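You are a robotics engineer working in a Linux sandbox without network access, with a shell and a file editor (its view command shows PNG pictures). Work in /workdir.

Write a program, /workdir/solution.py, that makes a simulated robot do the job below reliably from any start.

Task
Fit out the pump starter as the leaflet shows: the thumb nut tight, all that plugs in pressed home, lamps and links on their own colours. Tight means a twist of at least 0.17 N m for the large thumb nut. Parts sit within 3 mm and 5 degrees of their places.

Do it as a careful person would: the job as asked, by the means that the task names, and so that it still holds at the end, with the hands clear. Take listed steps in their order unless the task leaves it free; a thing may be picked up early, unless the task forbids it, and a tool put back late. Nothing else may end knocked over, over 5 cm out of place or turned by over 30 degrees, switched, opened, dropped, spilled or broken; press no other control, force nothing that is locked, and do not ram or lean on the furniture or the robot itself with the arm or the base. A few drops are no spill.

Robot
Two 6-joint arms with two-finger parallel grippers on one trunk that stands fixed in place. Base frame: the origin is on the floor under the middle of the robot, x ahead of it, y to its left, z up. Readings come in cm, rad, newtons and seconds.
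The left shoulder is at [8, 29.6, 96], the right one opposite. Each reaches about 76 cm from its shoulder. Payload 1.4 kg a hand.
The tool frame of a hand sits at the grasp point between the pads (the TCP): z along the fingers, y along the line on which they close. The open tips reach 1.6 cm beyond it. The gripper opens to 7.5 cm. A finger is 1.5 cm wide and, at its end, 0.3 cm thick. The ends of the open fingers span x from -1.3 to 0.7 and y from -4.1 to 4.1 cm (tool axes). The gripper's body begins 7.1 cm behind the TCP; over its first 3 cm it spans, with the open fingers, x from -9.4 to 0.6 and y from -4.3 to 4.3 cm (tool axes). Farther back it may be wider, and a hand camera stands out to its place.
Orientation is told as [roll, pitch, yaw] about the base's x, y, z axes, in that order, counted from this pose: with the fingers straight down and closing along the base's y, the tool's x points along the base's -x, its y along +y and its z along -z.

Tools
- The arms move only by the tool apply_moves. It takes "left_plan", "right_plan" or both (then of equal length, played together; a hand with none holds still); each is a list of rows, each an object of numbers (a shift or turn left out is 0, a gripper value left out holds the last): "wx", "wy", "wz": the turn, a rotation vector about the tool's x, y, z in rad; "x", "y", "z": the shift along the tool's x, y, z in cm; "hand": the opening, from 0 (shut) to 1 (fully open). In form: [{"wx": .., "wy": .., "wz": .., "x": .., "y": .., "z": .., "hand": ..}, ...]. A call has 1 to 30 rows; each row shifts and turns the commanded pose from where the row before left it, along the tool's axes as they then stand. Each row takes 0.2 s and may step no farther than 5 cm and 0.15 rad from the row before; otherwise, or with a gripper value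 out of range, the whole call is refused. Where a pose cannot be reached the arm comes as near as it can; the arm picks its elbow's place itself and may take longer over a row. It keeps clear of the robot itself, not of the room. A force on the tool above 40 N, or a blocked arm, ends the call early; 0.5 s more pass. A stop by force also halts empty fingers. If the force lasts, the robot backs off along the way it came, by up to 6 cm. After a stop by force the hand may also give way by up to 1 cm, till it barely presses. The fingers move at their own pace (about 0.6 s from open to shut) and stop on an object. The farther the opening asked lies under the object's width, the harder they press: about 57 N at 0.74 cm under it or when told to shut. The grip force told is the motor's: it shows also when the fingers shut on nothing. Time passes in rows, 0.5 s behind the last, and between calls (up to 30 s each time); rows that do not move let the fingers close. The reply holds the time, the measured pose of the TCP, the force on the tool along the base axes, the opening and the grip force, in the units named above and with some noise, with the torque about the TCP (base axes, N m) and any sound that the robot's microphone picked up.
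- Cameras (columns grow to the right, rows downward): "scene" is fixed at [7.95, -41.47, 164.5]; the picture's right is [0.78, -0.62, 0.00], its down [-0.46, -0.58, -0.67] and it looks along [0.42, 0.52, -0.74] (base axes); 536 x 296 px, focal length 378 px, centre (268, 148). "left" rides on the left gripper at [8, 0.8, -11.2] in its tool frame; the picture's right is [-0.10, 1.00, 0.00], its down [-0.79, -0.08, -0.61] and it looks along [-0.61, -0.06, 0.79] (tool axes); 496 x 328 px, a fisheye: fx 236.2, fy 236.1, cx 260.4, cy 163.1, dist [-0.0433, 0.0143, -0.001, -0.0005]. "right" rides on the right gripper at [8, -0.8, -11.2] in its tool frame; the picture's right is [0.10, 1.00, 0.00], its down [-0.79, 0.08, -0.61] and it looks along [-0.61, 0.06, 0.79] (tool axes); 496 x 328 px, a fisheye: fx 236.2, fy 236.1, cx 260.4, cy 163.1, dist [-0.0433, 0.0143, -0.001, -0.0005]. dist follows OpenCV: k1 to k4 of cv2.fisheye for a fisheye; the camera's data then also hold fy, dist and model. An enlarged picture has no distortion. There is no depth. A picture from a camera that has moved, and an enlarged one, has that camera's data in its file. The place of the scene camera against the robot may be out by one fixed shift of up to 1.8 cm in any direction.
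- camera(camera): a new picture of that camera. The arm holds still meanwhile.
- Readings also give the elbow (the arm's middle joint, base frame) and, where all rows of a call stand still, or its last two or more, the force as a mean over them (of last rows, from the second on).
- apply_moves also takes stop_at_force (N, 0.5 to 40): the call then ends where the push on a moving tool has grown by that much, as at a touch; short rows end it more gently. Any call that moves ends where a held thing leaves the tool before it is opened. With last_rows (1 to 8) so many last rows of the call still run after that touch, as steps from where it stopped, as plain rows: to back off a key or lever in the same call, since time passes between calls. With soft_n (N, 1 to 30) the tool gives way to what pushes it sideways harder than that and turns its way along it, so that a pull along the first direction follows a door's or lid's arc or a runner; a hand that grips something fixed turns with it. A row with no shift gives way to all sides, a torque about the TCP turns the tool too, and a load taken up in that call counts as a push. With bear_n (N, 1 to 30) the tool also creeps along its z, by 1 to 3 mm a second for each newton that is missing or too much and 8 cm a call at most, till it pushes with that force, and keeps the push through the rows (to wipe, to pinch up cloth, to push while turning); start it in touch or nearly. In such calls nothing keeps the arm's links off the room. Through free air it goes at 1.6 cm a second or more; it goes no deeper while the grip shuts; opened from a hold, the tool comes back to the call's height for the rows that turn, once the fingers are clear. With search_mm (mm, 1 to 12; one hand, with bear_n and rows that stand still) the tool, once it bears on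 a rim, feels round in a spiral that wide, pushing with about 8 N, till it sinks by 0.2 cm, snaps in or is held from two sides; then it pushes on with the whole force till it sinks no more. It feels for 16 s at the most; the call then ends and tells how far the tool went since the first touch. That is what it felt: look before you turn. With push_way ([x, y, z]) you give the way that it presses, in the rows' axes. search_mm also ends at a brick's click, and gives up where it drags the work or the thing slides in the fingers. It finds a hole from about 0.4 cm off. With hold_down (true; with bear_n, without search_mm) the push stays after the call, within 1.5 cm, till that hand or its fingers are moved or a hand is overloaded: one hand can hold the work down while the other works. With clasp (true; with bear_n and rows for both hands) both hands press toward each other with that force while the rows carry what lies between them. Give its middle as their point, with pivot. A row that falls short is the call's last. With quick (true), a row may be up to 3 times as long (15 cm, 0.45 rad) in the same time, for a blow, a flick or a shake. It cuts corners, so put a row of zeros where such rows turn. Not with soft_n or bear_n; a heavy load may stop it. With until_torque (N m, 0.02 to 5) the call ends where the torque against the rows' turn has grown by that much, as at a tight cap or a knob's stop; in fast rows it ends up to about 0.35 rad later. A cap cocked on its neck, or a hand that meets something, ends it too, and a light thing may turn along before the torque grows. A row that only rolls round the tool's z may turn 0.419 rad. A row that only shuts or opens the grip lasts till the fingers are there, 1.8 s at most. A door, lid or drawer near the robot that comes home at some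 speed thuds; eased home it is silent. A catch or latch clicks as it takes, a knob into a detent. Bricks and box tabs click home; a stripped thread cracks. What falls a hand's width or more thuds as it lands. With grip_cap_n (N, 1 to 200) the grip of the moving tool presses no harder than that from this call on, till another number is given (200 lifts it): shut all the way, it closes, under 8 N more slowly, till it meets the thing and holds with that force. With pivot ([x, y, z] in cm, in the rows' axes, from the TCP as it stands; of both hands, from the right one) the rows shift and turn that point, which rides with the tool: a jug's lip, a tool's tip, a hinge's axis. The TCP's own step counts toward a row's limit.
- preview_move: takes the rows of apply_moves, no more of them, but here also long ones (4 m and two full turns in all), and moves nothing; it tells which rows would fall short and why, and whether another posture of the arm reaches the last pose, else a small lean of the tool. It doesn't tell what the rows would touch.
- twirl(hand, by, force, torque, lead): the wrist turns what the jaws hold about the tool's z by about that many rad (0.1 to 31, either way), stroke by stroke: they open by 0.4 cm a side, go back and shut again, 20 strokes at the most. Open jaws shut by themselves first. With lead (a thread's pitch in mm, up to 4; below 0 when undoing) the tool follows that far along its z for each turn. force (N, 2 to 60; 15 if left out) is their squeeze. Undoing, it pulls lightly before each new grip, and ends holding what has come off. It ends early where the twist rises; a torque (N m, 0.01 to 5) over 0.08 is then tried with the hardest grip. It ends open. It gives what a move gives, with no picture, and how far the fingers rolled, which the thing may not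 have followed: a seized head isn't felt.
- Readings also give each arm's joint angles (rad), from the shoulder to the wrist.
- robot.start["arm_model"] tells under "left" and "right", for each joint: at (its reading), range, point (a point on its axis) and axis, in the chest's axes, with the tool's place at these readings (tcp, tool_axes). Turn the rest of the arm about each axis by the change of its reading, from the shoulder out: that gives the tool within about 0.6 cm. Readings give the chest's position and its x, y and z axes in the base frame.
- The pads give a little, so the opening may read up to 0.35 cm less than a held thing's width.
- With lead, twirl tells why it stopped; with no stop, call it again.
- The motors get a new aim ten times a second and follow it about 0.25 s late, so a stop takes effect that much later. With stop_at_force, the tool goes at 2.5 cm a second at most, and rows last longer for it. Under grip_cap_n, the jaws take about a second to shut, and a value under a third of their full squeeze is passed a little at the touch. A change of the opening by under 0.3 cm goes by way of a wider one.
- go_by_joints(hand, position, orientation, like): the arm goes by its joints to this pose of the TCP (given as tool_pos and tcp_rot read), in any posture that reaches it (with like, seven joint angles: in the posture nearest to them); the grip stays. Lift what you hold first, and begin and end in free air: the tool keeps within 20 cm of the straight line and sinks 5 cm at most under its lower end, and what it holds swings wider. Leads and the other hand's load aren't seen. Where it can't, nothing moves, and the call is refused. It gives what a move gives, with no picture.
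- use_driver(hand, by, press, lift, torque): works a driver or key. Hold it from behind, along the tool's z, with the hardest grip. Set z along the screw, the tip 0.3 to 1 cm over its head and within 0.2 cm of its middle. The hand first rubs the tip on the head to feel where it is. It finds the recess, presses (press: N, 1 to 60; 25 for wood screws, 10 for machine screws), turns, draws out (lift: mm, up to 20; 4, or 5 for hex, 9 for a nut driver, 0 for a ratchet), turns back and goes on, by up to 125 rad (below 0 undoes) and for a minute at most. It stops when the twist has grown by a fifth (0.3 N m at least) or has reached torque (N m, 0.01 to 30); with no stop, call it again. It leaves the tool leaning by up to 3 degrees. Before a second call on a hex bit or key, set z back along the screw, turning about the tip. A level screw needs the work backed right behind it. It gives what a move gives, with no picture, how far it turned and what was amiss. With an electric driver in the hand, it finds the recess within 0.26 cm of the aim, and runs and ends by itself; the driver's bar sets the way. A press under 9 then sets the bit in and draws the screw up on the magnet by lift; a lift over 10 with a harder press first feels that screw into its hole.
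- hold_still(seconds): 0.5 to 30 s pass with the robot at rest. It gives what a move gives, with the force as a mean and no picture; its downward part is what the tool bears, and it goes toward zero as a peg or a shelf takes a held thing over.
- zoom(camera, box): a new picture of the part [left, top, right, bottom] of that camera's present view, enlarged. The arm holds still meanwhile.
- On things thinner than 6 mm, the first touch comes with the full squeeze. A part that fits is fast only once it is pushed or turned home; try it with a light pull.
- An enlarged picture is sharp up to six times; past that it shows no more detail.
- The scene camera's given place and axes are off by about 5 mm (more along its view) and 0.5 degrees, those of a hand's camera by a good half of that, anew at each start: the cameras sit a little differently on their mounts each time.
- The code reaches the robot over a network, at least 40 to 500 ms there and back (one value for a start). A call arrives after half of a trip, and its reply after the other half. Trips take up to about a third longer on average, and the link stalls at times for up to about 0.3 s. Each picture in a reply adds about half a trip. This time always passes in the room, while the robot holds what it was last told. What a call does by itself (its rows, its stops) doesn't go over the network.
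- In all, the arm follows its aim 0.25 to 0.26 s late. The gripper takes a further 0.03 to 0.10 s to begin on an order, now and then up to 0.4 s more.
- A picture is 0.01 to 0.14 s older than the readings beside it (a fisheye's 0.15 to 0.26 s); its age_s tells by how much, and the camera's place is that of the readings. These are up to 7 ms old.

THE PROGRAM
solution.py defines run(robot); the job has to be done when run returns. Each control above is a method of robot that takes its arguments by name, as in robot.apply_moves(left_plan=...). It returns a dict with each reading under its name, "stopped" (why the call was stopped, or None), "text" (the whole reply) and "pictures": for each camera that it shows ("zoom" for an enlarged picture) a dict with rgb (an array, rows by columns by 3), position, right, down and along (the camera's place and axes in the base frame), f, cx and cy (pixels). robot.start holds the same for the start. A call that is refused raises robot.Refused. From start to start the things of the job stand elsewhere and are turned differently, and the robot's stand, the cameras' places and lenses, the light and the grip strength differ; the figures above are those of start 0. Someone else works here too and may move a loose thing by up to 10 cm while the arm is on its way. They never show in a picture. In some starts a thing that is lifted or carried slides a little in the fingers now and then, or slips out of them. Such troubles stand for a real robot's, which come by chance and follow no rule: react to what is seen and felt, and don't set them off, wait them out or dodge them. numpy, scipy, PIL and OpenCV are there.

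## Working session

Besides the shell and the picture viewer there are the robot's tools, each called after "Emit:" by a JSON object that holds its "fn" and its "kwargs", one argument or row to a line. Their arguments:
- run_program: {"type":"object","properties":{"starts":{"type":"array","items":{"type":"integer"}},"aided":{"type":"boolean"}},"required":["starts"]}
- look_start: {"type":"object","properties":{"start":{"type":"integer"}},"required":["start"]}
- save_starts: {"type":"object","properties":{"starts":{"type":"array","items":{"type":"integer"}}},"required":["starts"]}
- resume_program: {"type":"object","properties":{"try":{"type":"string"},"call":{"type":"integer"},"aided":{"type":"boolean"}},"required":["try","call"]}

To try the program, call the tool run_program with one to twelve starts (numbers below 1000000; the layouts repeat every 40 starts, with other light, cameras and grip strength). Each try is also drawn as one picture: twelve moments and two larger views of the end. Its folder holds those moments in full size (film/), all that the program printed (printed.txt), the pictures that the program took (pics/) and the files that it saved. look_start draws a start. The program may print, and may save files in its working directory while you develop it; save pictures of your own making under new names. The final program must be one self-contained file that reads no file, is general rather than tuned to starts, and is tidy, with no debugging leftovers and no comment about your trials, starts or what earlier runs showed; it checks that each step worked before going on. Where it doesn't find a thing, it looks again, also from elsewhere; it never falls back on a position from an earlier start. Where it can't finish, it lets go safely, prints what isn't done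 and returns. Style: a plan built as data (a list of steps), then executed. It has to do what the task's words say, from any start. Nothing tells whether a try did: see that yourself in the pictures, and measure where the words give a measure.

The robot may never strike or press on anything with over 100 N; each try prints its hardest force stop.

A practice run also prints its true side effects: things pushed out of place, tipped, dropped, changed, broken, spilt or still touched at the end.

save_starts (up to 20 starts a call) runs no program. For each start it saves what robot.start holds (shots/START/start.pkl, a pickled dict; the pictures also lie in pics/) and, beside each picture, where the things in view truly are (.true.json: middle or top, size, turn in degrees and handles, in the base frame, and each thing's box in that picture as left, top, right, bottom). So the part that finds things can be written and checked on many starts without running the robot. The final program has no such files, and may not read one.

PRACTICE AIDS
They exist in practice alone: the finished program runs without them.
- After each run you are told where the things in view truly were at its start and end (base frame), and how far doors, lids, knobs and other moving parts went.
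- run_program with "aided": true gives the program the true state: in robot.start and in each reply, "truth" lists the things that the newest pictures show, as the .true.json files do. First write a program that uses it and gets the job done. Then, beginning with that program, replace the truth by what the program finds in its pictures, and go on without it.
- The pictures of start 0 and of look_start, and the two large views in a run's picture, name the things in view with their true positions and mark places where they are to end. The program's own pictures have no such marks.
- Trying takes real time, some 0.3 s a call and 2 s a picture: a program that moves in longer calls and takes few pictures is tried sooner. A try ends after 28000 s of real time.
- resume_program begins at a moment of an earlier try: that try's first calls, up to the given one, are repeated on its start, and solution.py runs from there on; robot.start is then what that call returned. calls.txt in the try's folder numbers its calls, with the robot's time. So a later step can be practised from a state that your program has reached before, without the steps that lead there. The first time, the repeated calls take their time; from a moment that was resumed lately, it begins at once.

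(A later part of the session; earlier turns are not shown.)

```bash
cd /workdir && cat src/h_plan.py
```

```text
# ---------------------------------------------------------------- room to move, and ways to hold a part

def skin(body, spacing):
    """Points all over the body's solids, about `spacing` apart."""
    found = []
    for solid in body.solids:
        for corners in solid.points[ConvexHull(solid.points).simplices]:
            count = math.ceil(norm(corners - np.roll(corners, 1, 0), axis=1).max() / spacing * 2)
            low, high = np.triu_indices(count + 1)
            found.append(np.c_[low, high - low, count - high] / count @ corners)
    points = np.concatenate(found)
    return points[np.unique((points / spacing).round(), axis=0, return_index=True)[1]]


def gripper_probes():
    """Points on the gripper: x, y, z, 1, the share of the opening by which they move, and a margin."""
    fingers, bulk = (np.r_[points_of(body, np.eye(4)), skin(body, spacing)]
                     for body, spacing in ((fingers_at(0), 0.8), (PALM, 1.9)))
    edges = np.linspace(FINGER_TIP, FINGER_KINK, 6)[1:-1].reshape(-1, 3)
    fingers, bulk = np.r_[fingers, edges, edges * [1, -1, 1]], np.r_[bulk, skin(CAMERA_STALK, 1.9)]
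    probes = np.r_[np.c_[fingers, np.ones(len(fingers)), np.sign(fingers[:, 1]) / 2, np.clip(-0.1 * fingers[:, 2], 0, 1)],
                   np.c_[bulk, np.tile([1, 0, 0.8], (len(bulk), 1))]]
    probes[:, 5] += 0.12 * np.maximum(-1.7 - probes[:, 0], 0)
    return probes


PROBES = gripper_probes()
LINE_OF_SIGHT = np.linspace([8, 0, -11.2, 1, 0, 0], [2.2, 0, 0.2, 1, 0, 0], 14)


def probe_places(tools, widths, probes=PROBES):
    frames = np.concatenate([tools[:, :3], tools[:, :3, 1:2] * np.reshape(widths, (-1, 1, 1))], 2)
    return (np.float32(frames).reshape(-1, 5) @ np.float32(probes[:, :5]).T).reshape(len(tools), 3, -1).transpose(0, 2, 1)


class Terrain:
    """The height of whatever stands on the table, grown sideways by several radii, and tool poses to shun."""
    RADII = (0.0, 0.2, 0.4, 0.8, 1.2, 2.0)

    def __init__(self, ground, things, shunned=()):
        self.shunned = shunned
        heights = np.array(ground, np.float32)
        for thing in things:
            for solid in thing.body.solids:
                points = carry(thing.pose, solid.points)
                slim = np.ptp(points[:, :2], axis=0).max() < 0.45 and np.ptp(points[:, 2]) > 2
                flat = (points[:, None, :2] + ring_of(0, 0, solid.bevel + 0.3 * slim, 8)).reshape(-1, 2)
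                outline = cv2.convexHull(((flat - GRID_ORIGIN)[:, ::-1] * 16 / CELL).astype(np.int32))
                patch = cv2.fillConvexPoly(np.zeros(GRID_SHAPE, np.uint8), outline, 1, shift=4)
                heights[patch > 0] = np.maximum(heights[patch > 0], points[:, 2].max() + solid.bevel)
        self.layers = np.dstack([cv2.dilate(heights, disc(radius)) for radius in self.RADII])

    def clearance(self, tools, widths, probes=PROBES):
        """For each tool pose, how far the probes stay from everything; below zero where they cut in."""
        gaps = []
        for first in range(0, len(tools), 500):
            points = probe_places(tools[first:first + 500], np.broadcast_to(widths, len(tools))[first:first + 500], probes)
            above = points[..., 2:] - self.layers[cells_of(points)]
            aside = np.hypot(np.maximum(above[..., 1:], 0), np.float32(self.RADII[1:]) - CELL / 2)
            aside[above[..., 1:] >= above[..., :-1]] = np.inf
            gaps.append((np.minimum(above[..., 0], aside.min(-1)) - probes[:, 5]).min(1))
        return np.concatenate(gaps)


Grasps = namedtuple("Grasps", "tools widths costs")


def spare_pinches(part):
    """Ways to hold a part that lies awkwardly: across any of its larger solids, in the middle or toward an end."""
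    for solid, across in itertools.product(part.body.solids, [1] if part.is_round else [0, 1]):
        size = np.ptp(solid.points, axis=0) + 2 * solid.bevel
        along = 2 if part.is_round or size[2] > size[1 - across] else 1 - across
        for share in (-0.35, 0, 0.35) if 1 < size[across] < 5.5 else ():
            centre = solid.centre + share * size * np.eye(3)[along]
            yield Pinch(centre, np.eye(3)[across], size[across], (0.2, 0.55), 2 + 3 * abs(share))


@functools.cache
def grasps_of(part, spare=False):
    """All tool poses in the part's frame at which only the pads touch it."""
    found = []
    for pinch in [*part.pinches, *spare_pinches(part)] if spare else part.pinches:
        for axis in [pinch.axis] if part.is_round else [pinch.axis, -pinch.axis]:
            down = unit(axis * axis[2] - UP)
            for angle in np.arange(-180, 180, 5) * DEG:
                rotation = np.c_[np.cross(axis, down), axis, down] @ turn([0, angle, 0])
                found += [(pose(rotation, pinch.centre - rotation[:, 2] * (FINGER_END - depth)), pinch.width,
                           pinch.cost + 0.6 * (max(pinch.depths) - depth)) for depth in pinch.depths]
    tools, widths, costs = map(np.array, zip(*found))
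    free = np.ones((3, len(tools)), bool)
    for row, sink in zip(free, (0, 0.12, 0.3)):
        for chunk in np.array_split(np.arange(len(tools)), len(tools) // 50):
            points = probe_places(raised(tools[chunk], -sink), widths[chunk] + 0.1 + sink)
            row[chunk] = (np.min([solid.gap(points) for solid in part.body.solids], 0) > 0.3 * PROBES[:, 5] - 0.03).all(1)
    usable = free[0] & free[1]
    return Grasps(tools[usable], widths[usable], (costs + 0.5 * ~free[2])[usable])


def present_grasp(part):
    return Grasps(inv(part.local)[None], np.array([part.holder.width]), np.zeros(1))


def same_posture(part, one, other):
    """Tells whether the part has the same side up at both poses."""
    return abs(one[2, 2] - other[2, 2]) < 0.3 if part.is_round else one[2, :3] @ other[2, :3] > 0.9


def is_square(part, frame):
    """Tells whether the part stands on an end or lies on a side at this pose, rather than aslant."""
    x, y, z = np.abs(frame[2, :3])
    return max(z, math.hypot(x, y) if part.is_round else max(x, y)) > 0.97


@functools.cache
def resting_poses(part, tilt):
    """The ways in which the part lies on a level plane and bears this tilt, its middle above the origin."""
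    points = np.concatenate([(solid.points[:, None] + solid.bevel * np.r_[np.eye(3), -np.eye(3)]).reshape(-1, 3)
                             for solid in part.body.solids])
    sizes = [ConvexHull(solid.points).volume for solid in part.body.solids]
    middle = np.average([solid.centre for solid in part.body.solids], 0, sizes)
    planes, found = ConvexHull(points).equations, []
    for plane in sorted(planes, key=lambda plane: -(plane[:3] @ middle + plane[3])):
        normal, height = plane[:3], -(plane[:3] @ middle + plane[3])
        rotation = Rotation.align_vectors([-UP], [normal])[0].as_matrix()
        if any(same_posture(part, rotation, other) for other in found):
            continue
        lying = (points - middle) @ rotation.T
        tipped = turn(ring_of(0, 0, tilt, 12) @ np.eye(2, 3))[:, 2] @ lying.T
        if (-tipped.min(1) > height - 0.01).all():
            found.append(pose(rotation, height * UP - rotation @ middle))
    return found


def lying_poses(part, tilt, headings):
    """The resting poses, turned to so many headings where that makes a difference."""
    return [spin @ rest for rest in resting_poses(part, tilt)
            for spin in yaws(1 if part.is_round and abs(rest[2, 2]) > 0.99 else headings)]


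def strain(hand, tools, margin=0.0):
    """How awkward each true tool pose is for the arm; inf beyond its reach, less a margin from 0 to 1."""
    reach, spare = hand.arm.slack(hand.errors.reads(tools, 2))
    cost = 6 * np.exp(-np.maximum(reach, 0) / 1.3) + 5 * np.maximum(1.4 - reach, 0) + 2 * np.exp(-8 * np.maximum(spare, 0))
    return np.where((reach > Arm.LEAST_REACH + 0.3 * margin) & (spare > 0.02 + 0.05 * margin), cost, np.inf)


def within_reach(hand, tool):
    """The tool pose, drawn back toward the shoulder as far as an easy reach demands."""
    for pull in np.arange(0, 8, 0.5):
        drawn = upright(*(pull * unit(hand.arm.base[:2] - tool[:2, 3]))) @ tool
        if strain(hand, drawn[None], 1)[0] < 1.2:
            return drawn
    return tool


def stance_costs(hand, terrain, tools, openings, lift, margin):
    """The cost of working at each tool pose, with each of its openings, coming down from `lift` above it."""
    tilts = np.arccos(np.clip(-tools[:, 2, 2], -1, 1))
    costs = np.where(tilts < 75 * DEG, (tilts / (60 * DEG)) ** 2, np.inf)
    for height in (0, lift):
        alive = np.isfinite(costs)
        if alive.any():
            costs[alive] += strain(hand, raised(tools[alive], height), margin) / 2
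    gaps, least = np.where(np.isfinite(costs), np.inf, -1), 0.15 * margin - 0.1
    for widths in openings:
        alive = gaps > least
        if alive.any():
            gaps[alive] = np.minimum(gaps[alive], terrain.clearance(tools[alive], widths[alive]))
    costs += np.where(gaps > least, 4 * np.maximum(0.8 - gaps, 0) ** 2, np.inf)
    alive = np.isfinite(costs)
    if alive.any():
        costs[alive] += np.clip(0.3 - 0.5 * terrain.clearance(tools[alive], 0, LINE_OF_SIGHT), 0, 1)
    for shunned in terrain.shunned:
        turned = np.sum((tools[:, :3, :3] - shunned[:3, :3]) ** 2, (1, 2)) / 2
        costs += 3 * np.exp(-turned / (20 * DEG) ** 2) * (norm(tools[:, :3, 3] - shunned[:3, 3], axis=1) < 4)
    return costs


Stop = namedtuple("Stop", "place lift onward is_goal sweep", defaults=[0.0, 0.0, False, 1])


def swept(costs, length):
    """With a row of costs for each spin: the cost of turning from there clockwise through so many of them."""
    passed = np.array([np.roll(costs, k, 0) for k in range(length)])
    return (passed.mean(0) + passed.max(0)) / 2


def best_stances(hand, terrain, stop, turns, grasps, margin, wanted=True):
    """For each wanted grasp of a part at this stop: the cost of the best stance, and which spin gives it."""
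    angles, wider, costs = np.transpose(turns)
    level_enough = wider[:, None] * np.abs(grasps.tools[:, 2, 1]) < 0.08
    spin, grasp = np.nonzero(level_enough & wanted)
    costs = np.where(level_enough & wanted, costs[:, None], np.inf)
    if len(spin):
        tools = stop.place @ np.array([upright(0, 0, 0, angle) for angle in angles])[spin] @ grasps.tools[grasp]
        shares = np.linspace(1, 0, 4 if wider.any() else 2)
        openings = [grasps.widths[grasp] + share * (1.0 + wider[spin]) for share in shares]
        costs[spin, grasp] += stance_costs(hand, terrain, tools, openings, stop.lift + 2, margin)
    costs = swept(costs, stop.sweep) + stop.onward
    return costs.min(0), costs.argmin(0)


Stroke = namedtuple("Stroke", "cost hand grasp places")


def best_stroke(hand, terrain, seat, grasps):
    """The easiest way to turn a round part clockwise in its seat, by a quarter turn if there is room for that."""
    places = seat @ np.array(yaws(36))
    tools = (places[:, None] @ grasps.tools).reshape(-1, 4, 4)
    costs = stance_costs(hand, terrain, tools, [np.tile(grasps.widths + 1.8, 36)], 2.0, 1.0)
    costs = costs.reshape(36, -1) + grasps.costs
    strokes = []
    for length in (10, 7, 4):
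        total = swept(costs, length) + 0.5 * (10 - length)
        first, best = np.unravel_index(total.argmin(), total.shape)
        strokes.append(Stroke(total.min(), hand, grasps.tools[best], places[first - np.arange(length)]))
    return min(strokes, key=lambda stroke: stroke.cost)


Slide = namedtuple("Slide", "cost hand tool shift")


def fingertip_poses(hand, spot):
    """Tool poses, leaned and rolled in many ways, at which an edge of the shut fingers' ends rests on the spot."""
    heading = math.atan2(spot[1] - hand.arm.base[1], spot[0] - hand.arm.base[0])
    for yaw, pitch, roll in itertools.product((-20, 0, 20), range(20, 75, 5), (-90, 0, 90)):
        rotation = tool_rotation(heading + yaw * DEG, pitch * DEG) @ turn([0, 0, roll * DEG])
        corners = np.r_[FINGER_TIP, np.multiply(FINGER_TIP, [1, -1, 1])] @ rotation.T
        yield pose(rotation, spot - corners[corners[:, 2] < corners[:, 2].min() + 0.02].mean(0))


def best_slide(hand, before, beside, spots, lag, shift):
    """The easiest way to press on a part, by `lag` behind one of the spots, and shift it over the table.

    The terrain `before` has the part in it, the one `beside` has not.
    """
    tools = upright(*-lag * unit(shift)) @ np.array([tool for spot in spots for tool in fingertip_poses(hand, spot)])
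    shut = [np.zeros(len(tools))]
    costs = np.max([stance_costs(hand, beside, upright(*share * shift) @ tools, shut, 1, 0.3) for share in (0, 0.5, 1)], 0)
    costs += stance_costs(hand, before, raised(tools, 0.7), shut, 1, 0.3)
    return Slide(costs.min(), hand, tools[costs.argmin()], shift)


Move = namedtuple("Move", "cost hand stance swivel width opening")


class Route:
    """Finds the grasps that take a part to one of its goals, if need be by way of places where it is taken anew."""
    EASY, REGRASP, MOST_CHANGES = 4.0, 1.5, 3

    def __init__(self, part, hands, terrain, goals, stopovers=(), spare=False):
        self.part, self.hands, self.terrain, self.stopovers = part, list(hands), terrain, stopovers
        self.grasps, self.stops = grasps_of(part, spare), goals
        self.margin, self.changes = 0.1 if spare else 1.0, 0

    def stances(self, stop, turns, wanted):
        """Costs and spins, with a row for each hand and a column for each grasp."""
        wanted = np.broadcast_to(wanted, (len(self.hands), len(self.grasps.costs)))
        found = [best_stances(hand, self.terrain, stop, turns, self.grasps, self.margin, row)
                 for hand, row in zip(self.hands, wanted)]
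        return [np.array(field) for field in zip(*found)]

    def onward(self, wanted=True):
        return self.grasps.costs + np.min([self.stances(stop, self.part.set_down, wanted)[0] for stop in self.stops], 0)

    def cost_from(self, frame, onward):
        """The least cost of taking the part from this pose, given each hand's and grasp's onward cost."""
        return (self.stances(Stop(frame, 1.0), self.part.take_up, np.isfinite(onward))[0] + onward).min()

    def deepen(self):
        """Allows for one more change of grasp; tells whether it did."""
        if self.changes == self.MOST_CHANGES or not self.stopovers:
            return False
        onward = self.onward()
        stops = [stop._replace(onward=stop.onward + self.REGRASP + self.cost_from(stop.place, onward))
                 for stop in self.stopovers]
        self.stops = [stop for stop in self.stops if stop.is_goal] + [stop for stop in stops if stop.onward < np.inf]
        self.changes += 1
        return True

    def first_move(self, first, turns, dead_end=np.inf):
        """The best of the first stances toward the stops known so far, or toward none at the cost of a dead end."""
        total = first + np.minimum(self.onward(np.isfinite(first)), self.grasps.costs + dead_end)
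        side, best = np.unravel_index(total.argmin(), total.shape)
        spin, width = self.part.take_up[turns[side, best]], self.grasps.widths[best]
        swivel, opening = upright(0, 0, 0, spin.angle), width + 1.0 + spin.wider
        return Move(total.min(), self.hands[side], swivel @ self.grasps.tools[best], swivel, width, opening)

    def taking(self):
        """How to take the part: with room to spare if that can be had, else in any way that gets it out."""
        for self.margin, spare in ((1.0, False), (0.2, False), (0.1, True)):
            self.grasps, self.changes = grasps_of(self.part, spare), 0
            first, turns = self.stances(Stop(self.part.pose, 1.0), self.part.take_up, True)
            move = self.first_move(first, turns)
            while first.min() < np.inf and move.cost >= (np.inf if self.changes else self.EASY) and self.deepen():
                move = self.first_move(first, turns)
            if move.cost < np.inf:
                return move
        if first.min() == np.inf or not self.part.astray:
            raise Trouble("no grasp leads to its place")
        return self.first_move(first, turns, 100)

    def best_stop(self, stops):
        """The best of these stops for the part as it sits in the fingers, and its pose there; None if none will do."""
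        part = self.part
        found = [best_stances(part.holder, self.terrain, stop, part.set_down, present_grasp(part), 0) for stop in stops]
        stop, ((cost,), (spin,)) = min(zip(stops, found), key=lambda entry: entry[1][0][0])
        LOG("placing", stop.is_goal, cost, len(stops))  # DEV
        return (stop, stop.place @ upright(0, 0, 0, part.set_down[spin].angle)) if cost < np.inf else None

    def placing(self):
        """Where to put the held part: on toward its goal if possible, else anywhere safe."""
        found = self.best_stop(self.stops)
        while not found and self.deepen():
            found = self.best_stop(self.stops)
        return found or self.parking()

    def parking(self):
        """A safe place for the held part; that is best where it came from, unless it has pins to find their holes."""
        found = self.best_stop([Stop(self.part.last_rest, 0.0, 10 if self.part.is_plug else -5), *self.stopovers])
        if not found:
            raise Trouble("there is no place for it as it sits in the fingers")
        return found


def find_path(hand, terrain, target, probes, keep_level):
    """Tool poses to pass through on the way to the target, clear of everything and within reach."""
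    def detour(frame, lift, pull):
        return upright(*(pull * unit(hand.arm.base[:2] - frame[:2, 3])), lift) @ frame

    start, best = hand.pose, (np.inf, None)
    halfway = (start[:3, 3] + target[:3, 3]) / 2 - hand.arm.base
    heading = math.atan2(halfway[1], halfway[0])
    home = upright(*hand.arm.base[:2], 0, heading) @ pose(tool_rotation(0, 25 * DEG), (40, 0, hand.arm.base[2]))
    routes = [[target]]
    for lift, pull in itertools.product((2, 5, 9, 13), (0, 2, 5, 10)):
        highest = max(start[2, 3], target[2, 3])
        for rises in ((lift, lift), (lift - 2 + highest - start[2, 3], lift - 2 + highest - target[2, 3])):
            out, back = detour(start, rises[0], pull), detour(target, rises[1], pull)
            routes += [[out, back, target]] + [[out, home, back, target]] * (pull in (0, 5) and not keep_level)
    wanted = np.minimum(terrain.clearance(np.array([start, target]), hand.width, probes) - 0.2, 2.0)
    for route in routes:
        tools = np.array([step for pair in zip([start, *route], route) for step in between(*pair, 1.5, 0.12)])
        way = np.cumsum(norm(np.diff(np.r_[start[None], tools][:, :3, 3], axis=0), axis=1))
        cost = 0.02 * way[-1] + 0.005 * len(tools) + 0.1 * len(route)
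        if cost < best[0]:
            cost += np.minimum(strain(hand, tools), np.where(way < 5, 10, 1000)).mean() / 2
        if cost < best[0]:
            room = np.minimum(2.0, np.minimum(wanted[0] + 0.25 * way, wanted[1] + 0.25 * (way[-1] - way)))
            cost += 3 * np.maximum(room - terrain.clearance(tools, hand.width, probes), 0).max()
        if cost < best[0]:
            best = cost, route
    LOG("path", hand.side, len(best[1]), round(best[0], 2))  # DEV
    return best[1]
```

```bash
cd /workdir && ls runs/031_start237 | grep -v '^fit_' | head -40; W=190 ./L 031 237 'slide|slid|hover|TROUBLE|done|stopped|make way|taking|track strap rest' | awk -F'[][]' '$2>=270' | head -90
```

```text
calls.txt
colours.pkl
film
film.png
lines.txt
log.pkl
pics
printed.txt
snaps.pkl
solution.py
state_0054.pkl
state_0081.pkl
state_0107.pkl
state_0108.pkl
state_0155.pkl
state_0179.pkl
state_0210.pkl
state_0246.pkl
state_0276.pkl
state_0324.pkl
state_0359.pkl
state_0361.pkl
state_0364.pkl
state_0368.pkl
state_0471.pkl
state_0532.pkl
state_0534.pkl
state_0538.pkl
state_0617.pkl
state_0619.pkl
state_0622.pklgrep: runs/025_start237/lines.txt: No such file or directory
```

```bash
cd /workdir && cat src/c_kit.py | sed -n 1,190p
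```

```text
# ---------------------------------------------------------------- the kit and the gripper

PIN_LENGTH = 0.9
SOCKET_TOP = 2.46
TRAY_TOP = 1.4
PLATE_TOP = 1.19
CAP_HEIGHT = 6.6
STRAP_THICKNESS = 0.6
STUD = (4.6, 4.6)
STUD_TOP = 9.3
BETWEEN_RIBS = [(x, y, 0.68) for x in (-1.5, 1.5) for y in (-0.4, 0, 0.4)]
ROUND = 36

Pinch = namedtuple("Pinch", "centre axis width depths cost", defaults=[0.0])
Spin = namedtuple("Spin", "angle wider cost", defaults=[0.0, 0.0])


class Thing:
    """A rigid thing; `local` is its pose on its holder, or in the room if it stands on the table."""
    folds, astray, is_base, home = 1, False, True, False

    def __init__(self, name, body, holder=None, local=None):
        self.name, self.body, self.holder, self.local = name, body, holder, local

    @property
    def is_round(self):
        return self.folds == ROUND

    @property
    def pose(self):
        if self.holder is None:
            return self.local
        outer = self.holder.pose
        return None if outer is None else outer @ self.local


class Part(Thing):
    """A thing to fit: `seat` is its place on the board, and it begins to engage `travel` above that.

    It looks the same in `folds` turns about its own axis.
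    """
    is_base = is_printed = False

    def __init__(self, name, body, seat, travel, pinches, folds, holder=None, local=None):
        super().__init__(name, body, holder, local)
        self.seat, self.travel, self.pinches, self.folds = seat, travel, pinches, folds
        self.set_down = self.take_up = spins(folds if self.is_round else 1)
        self.doubt = self.held_width = self.origin = self.last_rest = self.lost_at = None
        self.is_plug = seat[2, 3] == SOCKET_TOP
        self.snapped = False


def spins(count):
    return [Spin(2 * math.pi * k / count) for k in range(count)]


def is_long(thing):
    return radius_of(thing.body) > 4


def pins(places, radius):
    return [drum(x, y, radius, -PIN_LENGTH, 0.1, BRASS, 0.1) for x, y in places]


def make_capacitor(name, y, radius, colour):
    can = with_glossy_top(drum(0, 0, radius, 0, CAP_HEIGHT, colour, 0.14))
    body = Body([can, drum(0, 0, 0.34, 6.4, 7.3, SHINY, 0.1)], [circle_mark(0, 0, CAP_HEIGHT - 0.02, radius - 0.07)])
    pinches = [Pinch((0, 0, z), LEFT, 2 * radius, (1.1,), cost)
               for z, cost in ((5.0, 0.0), (5.6, 0.4), (3.4, 1.0), (1.6, 1.5))]
    capacitor = Part(name, body, upright(STUD[0], y, PLATE_TOP), 1.8, pinches, ROUND)
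    capacitor.is_printed = True
    return capacitor


def make_rest():
    """The strap's rest is a base that can also be carried, by the ends of one or both of its ribs."""
    body = Body([block(0, 0, 4.83, 9.97, 0, 0.68, WOOD, 0.02, 0.17),
                 *(block(0, y, 4.58, 0.82, 0.58, 1.7, WOOD, 0.08) for y in (-1.7, 1.7))])
    pinches = [Pinch((x, y, z), LEFT, width, (0.1, 0.25), cost) for x in (-1.95, -1.8, 1.8, 1.95) for z in (1.3, 1.45)
               for y, width, cost in ((0, 4.22, 0.0), (-1.7, 0.82, 1.0), (1.7, 0.82, 1.0))]
    rest = Part("strap rest", body, np.eye(4), 0.0, pinches, 1)
    rest.is_base = True
    return rest


def make_strap(rest):
    rim = block(0, 0, 2.13, 8.73, 0, 1, WHITE, 0.0, 0.6).points[:20, :2]
    face = [Mark(at_height(rim, STRAP_THICKNESS - 0.02), UP, WHITE)]
    face += [circle_mark(0, y, STRAP_THICKNESS, radius) for y, radius in ((-3.2, 0.55), (0, 0.43), (3.2, 0.55))]
    body = Body([block(0, 0, 2.2, 8.8, 0, STRAP_THICKNESS, SHINY, 0.065, 0.64)], face)
    body = joined(body, moved(Body([], face), pose(FINGERS_DOWN, STRAP_THICKNESS * UP)))
    # Leaned pads meet two opposite edges of the strap, and the upper pad has the lesser overlap.
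    pinches = [Pinch((0, y, 0.3), turn([0, lean, 0]) @ AHEAD, 2.2 * math.cos(lean) + 0.6 * abs(math.sin(lean)),
                     [overlap + 1.1 * abs(math.sin(lean)) - 0.3 * math.cos(lean)], (lean / (25 * DEG)) ** 2 + risk)
               for lean in np.array([-25, -20, -15, -8, 0, 8, 15, 20, 25]) * DEG
               for overlap, risk in ((0.36, 1.6), (0.54, 0.2), (0.75, 0.0)) for y in (-0.45, 0.45)]
    pinches.append(Pinch((0, 0, STRAP_THICKNESS), AHEAD, 2.2, (0.06, 0.13, 0.2), 0.5))
    seat = upright(*STUD, PLATE_TOP + CAP_HEIGHT)
    strap = Part("strap", body, seat, STUD_TOP - seat[2, 3], pinches, 2, rest, upright(0, 0, 1.7))
    # Met askew, the loose strap turns into line with the pads as they close.
    strap.take_up = [Spin(skew, 2.2 / math.cos(skew) - 2.2 + 1.5 * abs(math.tan(skew)), (skew / (30 * DEG)) ** 2)
                     for skew in np.arange(-60, 61, 10) * DEG]
    return strap


def make_nut():
    body = Body([with_glossy_top(drum(0, 0, 1.18, 0.39, 1.4, BRASS, 0.08)), drum(0, 0, 0.87, 0, 0.44, BRASS, 0.02)],
                [circle_mark(0, 0, 1.4, 0.36), circle_mark(0, 0, 1.39, 1.14)])
    seat = upright(*STUD, PLATE_TOP + CAP_HEIGHT + STRAP_THICKNESS)
    return Part("thumb nut", body, seat, STUD_TOP - seat[2, 3],
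                [Pinch((0, 0, 1.05), LEFT, 2.38, (0.3, 0.45))], ROUND)


def make_fuse(name, y, tray, slot):
    body = Body([block(0, 0, 5.0, 2.2, 0, 1.215, WHITE, 0.21), block(0, 0, 3.81, 1.61, 1.1, 3.01, WHITE, 0.31),
                 *pins([(-1.6, 0), (1.6, 0)], 0.23)])
    pinches = [Pinch((0, 0, 2.2), LEFT, 1.61, (0.4, 0.6, 0.8)), Pinch((0, 0, 2.2), AHEAD, 3.81, (0.4, 0.6), 1.0)]
    return Part(name, body, upright(3.79, y, SOCKET_TOP), PIN_LENGTH, pinches, 2,
                tray, upright(3.61, slot, TRAY_TOP))


def make_relay(name, y, tray, slot):
    label = Mark(np.array([[-1.08, -1.11, 1.18], [-1.08, 1.11, 1.18], [-1.08, 1.11, 2.81], [-1.08, -1.11, 2.81]]),
                 -AHEAD, WHITE)
    body = Body([block(0, 0, 2.2, 2.8, 0, 0.7, BLACK, 0.08), block(0, 0, 2.16, 2.73, 0.45, 3.52, ORANGE, 0.25),
                 *pins([(x, y) for x in (-0.55, 0.55) for y in (-0.8, 0.8)], 0.14)], [label])
    pinches = [Pinch((0, 0, 2.3), axis, width, (0.9,)) for axis, width in ((LEFT, 2.73), (AHEAD, 2.16))]
    return Part(name, body, upright(-1.6, y, SOCKET_TOP), PIN_LENGTH, pinches, 1,
                tray, upright(-4.2, slot, TRAY_TOP))


def make_lamp(name, colour, y, tray, slot):
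    dome = lathe(0, 0, [(0.77, 0.8), (0.77, 2.0), (0.665, 2.43), (0.43, 2.575)], colour)
    body = Body([drum(0, 0, 0.9, 0, 0.8, SHINY, 0.05), dome, *pins([(0, 0)], 0.4)])
    return Part(name, body, upright(-2.19, y, SOCKET_TOP), PIN_LENGTH,
                [Pinch((0, 0, 1.65), LEFT, 1.54, (0.35, 0.5, 0.65))], ROUND, tray, upright(3.0, slot, TRAY_TOP))


def make_link(name, colour, y, tray, slot):
    body = Body([block(0, 0, 1.18, 3.0, 0, 1.2, colour, 0.14), block(0, 0, 1.14, 2.17, 1.1, 2.41, colour, 0.18),
                 *pins([(0, -0.95), (0, 0.95)], 0.2)])
    pinches = [Pinch((0, 0, 1.6), AHEAD, 1.16, (0.6, 0.8)), Pinch((0, 0, 0.85), LEFT, 3.0, (0.15, 0.3, 0.45), 0.3)]
    return Part(name, body, upright(-5.9, y, SOCKET_TOP), PIN_LENGTH, pinches, 2,
                tray, upright(-3.0, slot, TRAY_TOP))


def make_kit():
    """The board, the trays and the parts, by name."""
    fuse_block = Thing("fuse block", Body([block(0, 0, 15.0, 11.2, 0, TRAY_TOP, WOOD, 0.11, 0.27)]))
    lamp_block = Thing("lamp block", Body([block(0, 0, 10.4, 14.0, 0, TRAY_TOP, WOOD, 0.11, 0.27)]))
    rest = make_rest()
    fuses = [make_fuse("first fuse carrier", -4.2, fuse_block, -2.8),
             make_fuse("second fuse carrier", -8.6, fuse_block, 2.8)]
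    relays = [make_relay("first relay", 3.2, fuse_block, -2.8), make_relay("second relay", 8.4, fuse_block, 2.8)]
    lamps = [make_lamp("green lamp", GREEN, -9.39, lamp_block, 4.4),
             make_lamp("yellow lamp", YELLOW, -5.49, lamp_block, -4.4),
             make_lamp("red lamp", RED, -1.59, lamp_block, 0.0)]
    links = [make_link("blue link", BLUE, -4.19, lamp_block, 0.0),
             make_link("yellow link", YELLOW, 1.01, lamp_block, 4.6),
             make_link("red link", RED, 6.2, lamp_block, -4.6)]
    solids = [block(0, 0, 15.6, 23.58, 0.61, PLATE_TOP, PLATE, 0.14, 0.7),
              drum(STUD[0], 7.8, 2.27, 1.16, 3.0, BLACK, 0.12), drum(STUD[0], 1.4, 2.025, 1.16, 3.0, BLACK, 0.12),
              drum(*STUD, 0.29, PLATE_TOP, STUD_TOP, SHINY, 0.1)]
    solids += [block(*p.seat[:2, 3], 5.73, 2.58, 1.16, SOCKET_TOP, WHITE, 0.125) for p in fuses]
    solids += [block(*p.seat[:2, 3], 2.55, 3.15, 1.16, SOCKET_TOP, BLACK, 0.125) for p in relays]
    solids += [drum(*p.seat[:2, 3], 1.23, 1.16, SOCKET_TOP, p.body.solids[1].colour, 0.125) for p in lamps]
    solids += [block(*p.seat[:2, 3], 1.67, 3.56, 1.16, SOCKET_TOP, p.body.solids[0].colour, 0.125) for p in links]
    things = [Thing("board", Body(solids)), fuse_block, lamp_block, rest,
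              make_capacitor("start capacitor", 7.8, 1.99, BLACK), make_capacitor("run capacitor", 1.4, 1.75, WHITE),
              make_strap(rest), make_nut(), *fuses, *relays, *lamps, *links]
    return {thing.name: thing for thing in things}


FINGER_END = 1.56
FINGER_TIP = [(0.48, 0.05, 1.51), (0.48, 0.25, 1.51), (-0.55, 0.05, 1.51), (-0.55, 0.25, 1.51)]
FINGER_KINK = [(0.51, 0.06, -1.21), (0.51, 0.72, -1.21), (-1.66, 0.04, 0.27), (-1.66, 0.29, 0.27)]
FINGER_ROOT = [(0.52, 0.35, -4.5), (0.52, 2.09, -4.5), (-5.96, 0.32, -4.5), (-5.96, 1.27, -4.5)]
FINGER_BASE = [(0.52, 0.45, -7.1), (0.52, 2.9, -7.1), (-8.4, 0.45, -7.1), (-8.4, 2.9, -7.1)]
PALM = Body([block(-4.4, 0, 10.0, 9.6, -10.1, -7.1, BLACK), drum(-4.4, 0, 3.6, -21.0, -10.1, BLACK)])
CAMERA_STALK = Body([Solid(np.r_[block(8.4, 0, 2.6, 4.2, -13.2, -10.4, BLACK).points,
                                 block(-1, 0, 2.0, 3.0, -18.5, -16.0, BLACK).points], BLACK)])


def fingers_at(width):
    """Both fingers in the tool frame; their outline is exact near the tips only."""
    pieces = [(FINGER_TIP + FINGER_KINK, True), (FINGER_KINK + FINGER_ROOT, True), (FINGER_ROOT + FINGER_BASE, False)]
    return Body([Solid((np.array(points) + [0, width / 2, 0]) * [1, side, 1], BLACK, 0.05, outlined)
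                 for side in (1, -1) for points, outlined in pieces])
```

```bash
cd /workdir && cat L; sed -i 's/runs\/025_/runs\/$1_/' L 2>/dev/null; cat L; grep -n -E 'slide|slid|hover|TROUBLE|done|make way|taking' runs/031_start237/lines.txt | cut -c1-190 | sed -n 1,80p
```

```text
#!/bin/bash
# L run start [grep pattern]
grep -vE "head pan|^ |^Trace|^$|SAID ..stops so far: [0-9]+..$" runs/$(printf %03d $1)_start$2/lines.txt | grep -E "${3:-.}" | sed -E 's/ +/ /g; s/\[ /[/g; s/ \]/]/g; s/ [0-9]+s\]/]/; s/([^0-9])0\./\1\./g; s/np.float64//g' | cut -c1-${W:-190}
#!/bin/bash
# L run start [grep pattern]
grep -vE "head pan|^ |^Trace|^$|SAID ..stops so far: [0-9]+..$" runs/$(printf %03d $1)_start$2/lines.txt | grep -E "${3:-.}" | sed -E 's/ +/ /g; s/\[ /[/g; s/ \]/]/g; s/ [0-9]+s\]/]/; s/([^0-9])0\./\1\./g; s/np.float64//g' | cut -c1-${W:-190}
35:[30 121s] taking run capacitor 7.967 left 16 1.0 [66.625 26.511 79.386  0.059  2.443 -0.021]
40:[35 134s] taking run capacitor 7.959 left 16 1.0 [66.381 26.125 79.386  0.063  2.443 -0.023]
63:[81 208s] taking run capacitor 5.443 right 17 1.0 [46.075  8.28  79.263 -0.326  2.074  0.188]
70:[86 227s] taking run capacitor 5.002 right 17 1.0 [45.979  8.251 79.263 -0.327  2.074  0.189]
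83:[108 259s] TROUBLE run capacitor the hand was stopped on its way
223:[128 325s] taking run capacitor 4.662 right 16 1.0 [45.931  8.432 79.263 -0.311  2.076  0.18 ]
243:[134 344s] taking run capacitor 4.67 right 16 1.0 [45.753  8.342 79.263 -0.336  2.073  0.194]
268:[179 408s] CHECK done 179
269:[179 408s] taking start capacitor 1.542 left 1 1.0 [65.138 34.292 79.359 -0.571  2.299  0.237]
273:[184 420s] taking start capacitor 1.548 left 1 1.0 [65.307 34.36  79.359 -0.571  2.299  0.237]
282:[210 441s] TROUBLE start capacitor it has slipped from its hold
319:[222 467s] taking start capacitor 1.532 left 1 1.0 [65.155 34.698 79.39  -0.379  2.343  0.156]
327:[227 477s] taking start capacitor 1.537 left 1 1.0 [65.026 34.444 79.39  -0.592  2.306  0.245]
352:[276 533s] CHECK done 276
353:[276 548s] slide strap rest 79.768 right [-4.83  -1.294] [ 77.012 -12.289  75.784   1.461   1.87    0.973] [ 0.795  0.198 -0.574]
359:[293 578s] hover [ 0.64   0.177  1.324  0.008 -0.029  0.003]
364:[298 588s] slid [-1.407 -0.372 -0.523  0.013 -0.027  0.017] [ 9.29  3.11 10.6 ]
367:[299 590s] slid [-2.768 -0.873 -0.2    0.005 -0.019  0.004] [ 9.08  3.35 10.93]
370:[300 592s] slid [-3.422 -1.089  0.062  0.01  -0.041 -0.001] [-4.7 -0.3  3.9]
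373:[301 594s] slid [-4.463 -1.412  0.062  0.01  -0.038  0.003] [-4.  -0.5  3.2]
375:[306 606s] taking strap rest 13.124 right 54 1.0 [ 73.596 -13.198  76.422  -0.182   2.263   0.085]
378:[310 614s] taking strap rest 16.43 right 54 1.0 [ 74.151 -14.163  76.422  -0.189   2.263   0.088]
383:[324 628s] TROUBLE strap rest the fingers do not get round it
385:[327 637s] slide strap rest 86.585 right [-4.83  -1.294] [ 77.414 -12.472  75.784  -1.797   1.408  -0.733] [ 0.795  0.196 -0.574]
390:[341 658s] hover [ 0.654  0.144  1.478  0.005 -0.035  0.004]
397:[351 679s] slid [-1.697 -0.654 -0.585  0.006  0.008 -0.013] [8.97 2.74 9.37]
400:[352 680s] slid [-3.275 -0.941 -0.634  0.008  0.026 -0.008] [-5.1 -0.8  3.9]
403:[353 682s] slid [-4.179 -1.19  -0.336  0.009  0.029 -0.006] [-6.4 -2.   2.5]
406:[354 684s] slid [-5.029 -1.475 -0.23   0.016  0.005 -0.006] [-5.1 -2.   4.1]
410:[359 708s] TROUBLE strap rest no grasp leads to its place
413:[361 733s] TROUBLE strap rest no grasp leads to its place
416:[364 756s] TROUBLE strap rest no grasp leads to its place
419:[368 777s] TROUBLE strap rest no grasp leads to its place
443:[388 819s] slide strap rest 82.143 right [-3.536 -3.536] [ 77.203 -12.82   75.784  -1.794   1.412  -0.735] [ 0.796  0.192 -0.574]
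448:[402 847s] hover [ 0.517  0.1    1.417  0.006 -0.034  0.002]
453:[410 862s] slid [-1.541 -1.314 -0.261 -0.028  0.032 -0.021] [-2.3 -1.1  0.1]
456:[411 864s] slid [-2.266 -1.904 -0.649  0.001 -0.008  0.014] [7.99 5.68 8.89]
459:[412 866s] slid [-3.229 -2.641 -0.313  0.002 -0.002  0.014] [-5.6 -1.5  3.2]
462:[413 868s] slid [-4.052 -3.265 -0.298 -0.    -0.     0.016] [-5.8 -1.2  3.6]
464:[418 878s] slide strap rest 73.006 right [-4.83  -1.294] [ 74.893 -14.561  75.876   1.532   1.912   0.891] [ 0.748  0.167 -0.643]
469:[433 905s] hover [ 0.032  0.066  0.264 -0.     0.003 -0.001]
474:[436 912s] slid [-1.783 -0.382 -0.822 -0.002 -0.017  0.01 ] [7.87 1.7  6.61]
475:[436 912s] slid [-1.783 -0.382 -0.822 -0.002 -0.017  0.01 ] [7.87 1.7  6.61]
476:[436 912s] slid [-1.783 -0.382 -0.822 -0.002 -0.017  0.01 ] [7.87 1.7  6.61]
477:[436 912s] slid [-1.783 -0.382 -0.822 -0.002 -0.017  0.01 ] [7.87 1.7  6.61]
479:[441 921s] slide strap rest 78.616 right [-4.83  -1.294] [ 76.375 -12.455  75.784   1.462   1.87    0.973] [ 0.795  0.198 -0.574]
484:[456 943s] hover [ 0.598  0.032  1.379  0.012 -0.029 -0.005]
491:[466 964s] slid [-1.694 -0.359 -0.932  0.004 -0.008 -0.001] [9.   2.01 9.48]
492:[466 964s] slid [-1.694 -0.359 -0.932  0.004 -0.008 -0.001] [9.   2.01 9.48]
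493:[466 964s] slid [-1.694 -0.359 -0.932  0.004 -0.008 -0.001] [9.   2.01 9.48]
494:[466 964s] slid [-1.694 -0.359 -0.932  0.004 -0.008 -0.001] [9.   2.01 9.48]
497:[471 973s] TROUBLE strap rest no grasp leads to its place
499:[473 981s] slide strap rest 80.797 right [-1.294 -4.83 ] [ 76.411 -12.732  75.784  -1.797   1.409  -0.733] [ 0.796  0.195 -0.574]
504:[489 1011s] hover [ 0.648  0.148  1.455  0.009 -0.037 -0.005]
509:[496 1027s] slid [-0.981 -1.612 -0.661 -0.    -0.006 -0.015] [ 1.27  5.92 12.32]
512:[497 1029s] slid [-1.01  -2.095 -0.784  0.012 -0.027  0.016] [3.74 6.91 9.63]
515:[498 1031s] slid [-1.446 -2.891 -0.711  0.013 -0.019  0.017] [ 4.62  7.85 10.07]
518:[499 1033s] slid [-1.604 -3.907 -0.59   0.01  -0.012  0.018] [-7.9 -2.5  3.6]
520:[504 1042s] slide strap rest 81.513 right [-1.294 -4.83 ] [ 75.616 -13.753  75.784  -1.79    1.42   -0.739] [ 0.798  0.186 -0.574]
525:[517 1061s] hover [0.104 0.019 0.167 0.    0.    0.001]
530:[524 1075s] slid [-0.187 -3.431  0.176 -0.008 -0.028 -0.043] [3.91 4.27 8.13]
533:[525 1077s] slid [-0.751 -4.258 -0.401 -0.001 -0.015 -0.041] [-3.1  0.2  0.9]
536:[526 1080s] slid [-1.112 -5.068 -0.486  0.002 -0.009 -0.034] [-5.1 -1.2  2. ]
539:[527 1082s] slid [-1.554 -5.949 -0.61   0.    -0.007 -0.032] [-4.7 -0.9  2.5]
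542:[532 1095s] TROUBLE strap rest no grasp leads to its place
545:[534 1117s] TROUBLE strap rest no grasp leads to its place
548:[538 1145s] TROUBLE strap rest no grasp leads to its place
572:[558 1185s] slide strap rest 81.345 right [-4.83  -1.294] [ 77.576 -15.597  75.784  -1.772   1.45   -0.755] [ 0.803  0.162 -0.574]
577:[575 1206s] hover [ 0.516  0.106  1.238  0.003 -0.022  0.003]
582:[583 1216s] slid [-1.933 -0.508 -1.001  0.002  0.005  0.006] [9.21 1.99 9.43]
583:[583 1216s] slid [-1.933 -0.508 -1.001  0.002  0.005  0.006] [9.21 1.99 9.43]
584:[583 1216s] slid [-1.933 -0.508 -1.001  0.002  0.005  0.006] [9.21 1.99 9.43]
585:[583 1216s] slid [-1.933 -0.508 -1.001  0.002  0.005  0.006] [9.21 1.99 9.43]
587:[588 1226s] slide strap rest 76.87 right [-4.83  -1.294] [ 76.624 -16.538  75.784   1.506   1.819   0.947] [ 0.805  0.153 -0.574]
592:[605 1257s] hover [ 0.628  0.132  1.314  0.01  -0.034 -0.001]
597:[612 1272s] slid [-1.631 -0.276 -0.901  0.001 -0.016  0.001] [9.26 2.18 9.4 ]
598:[612 1272s] slid [-1.631 -0.276 -0.901  0.001 -0.016  0.001] [9.26 2.18 9.4 ]
599:[612 1272s] slid [-1.631 -0.276 -0.901  0.001 -0.016  0.001] [9.26 2.18 9.4 ]
600:[612 1272s] slid [-1.631 -0.276 -0.901  0.001 -0.016  0.001] [9.26 2.18 9.4 ]
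603:[617 1286s] TROUBLE strap rest no grasp leads to its place
```

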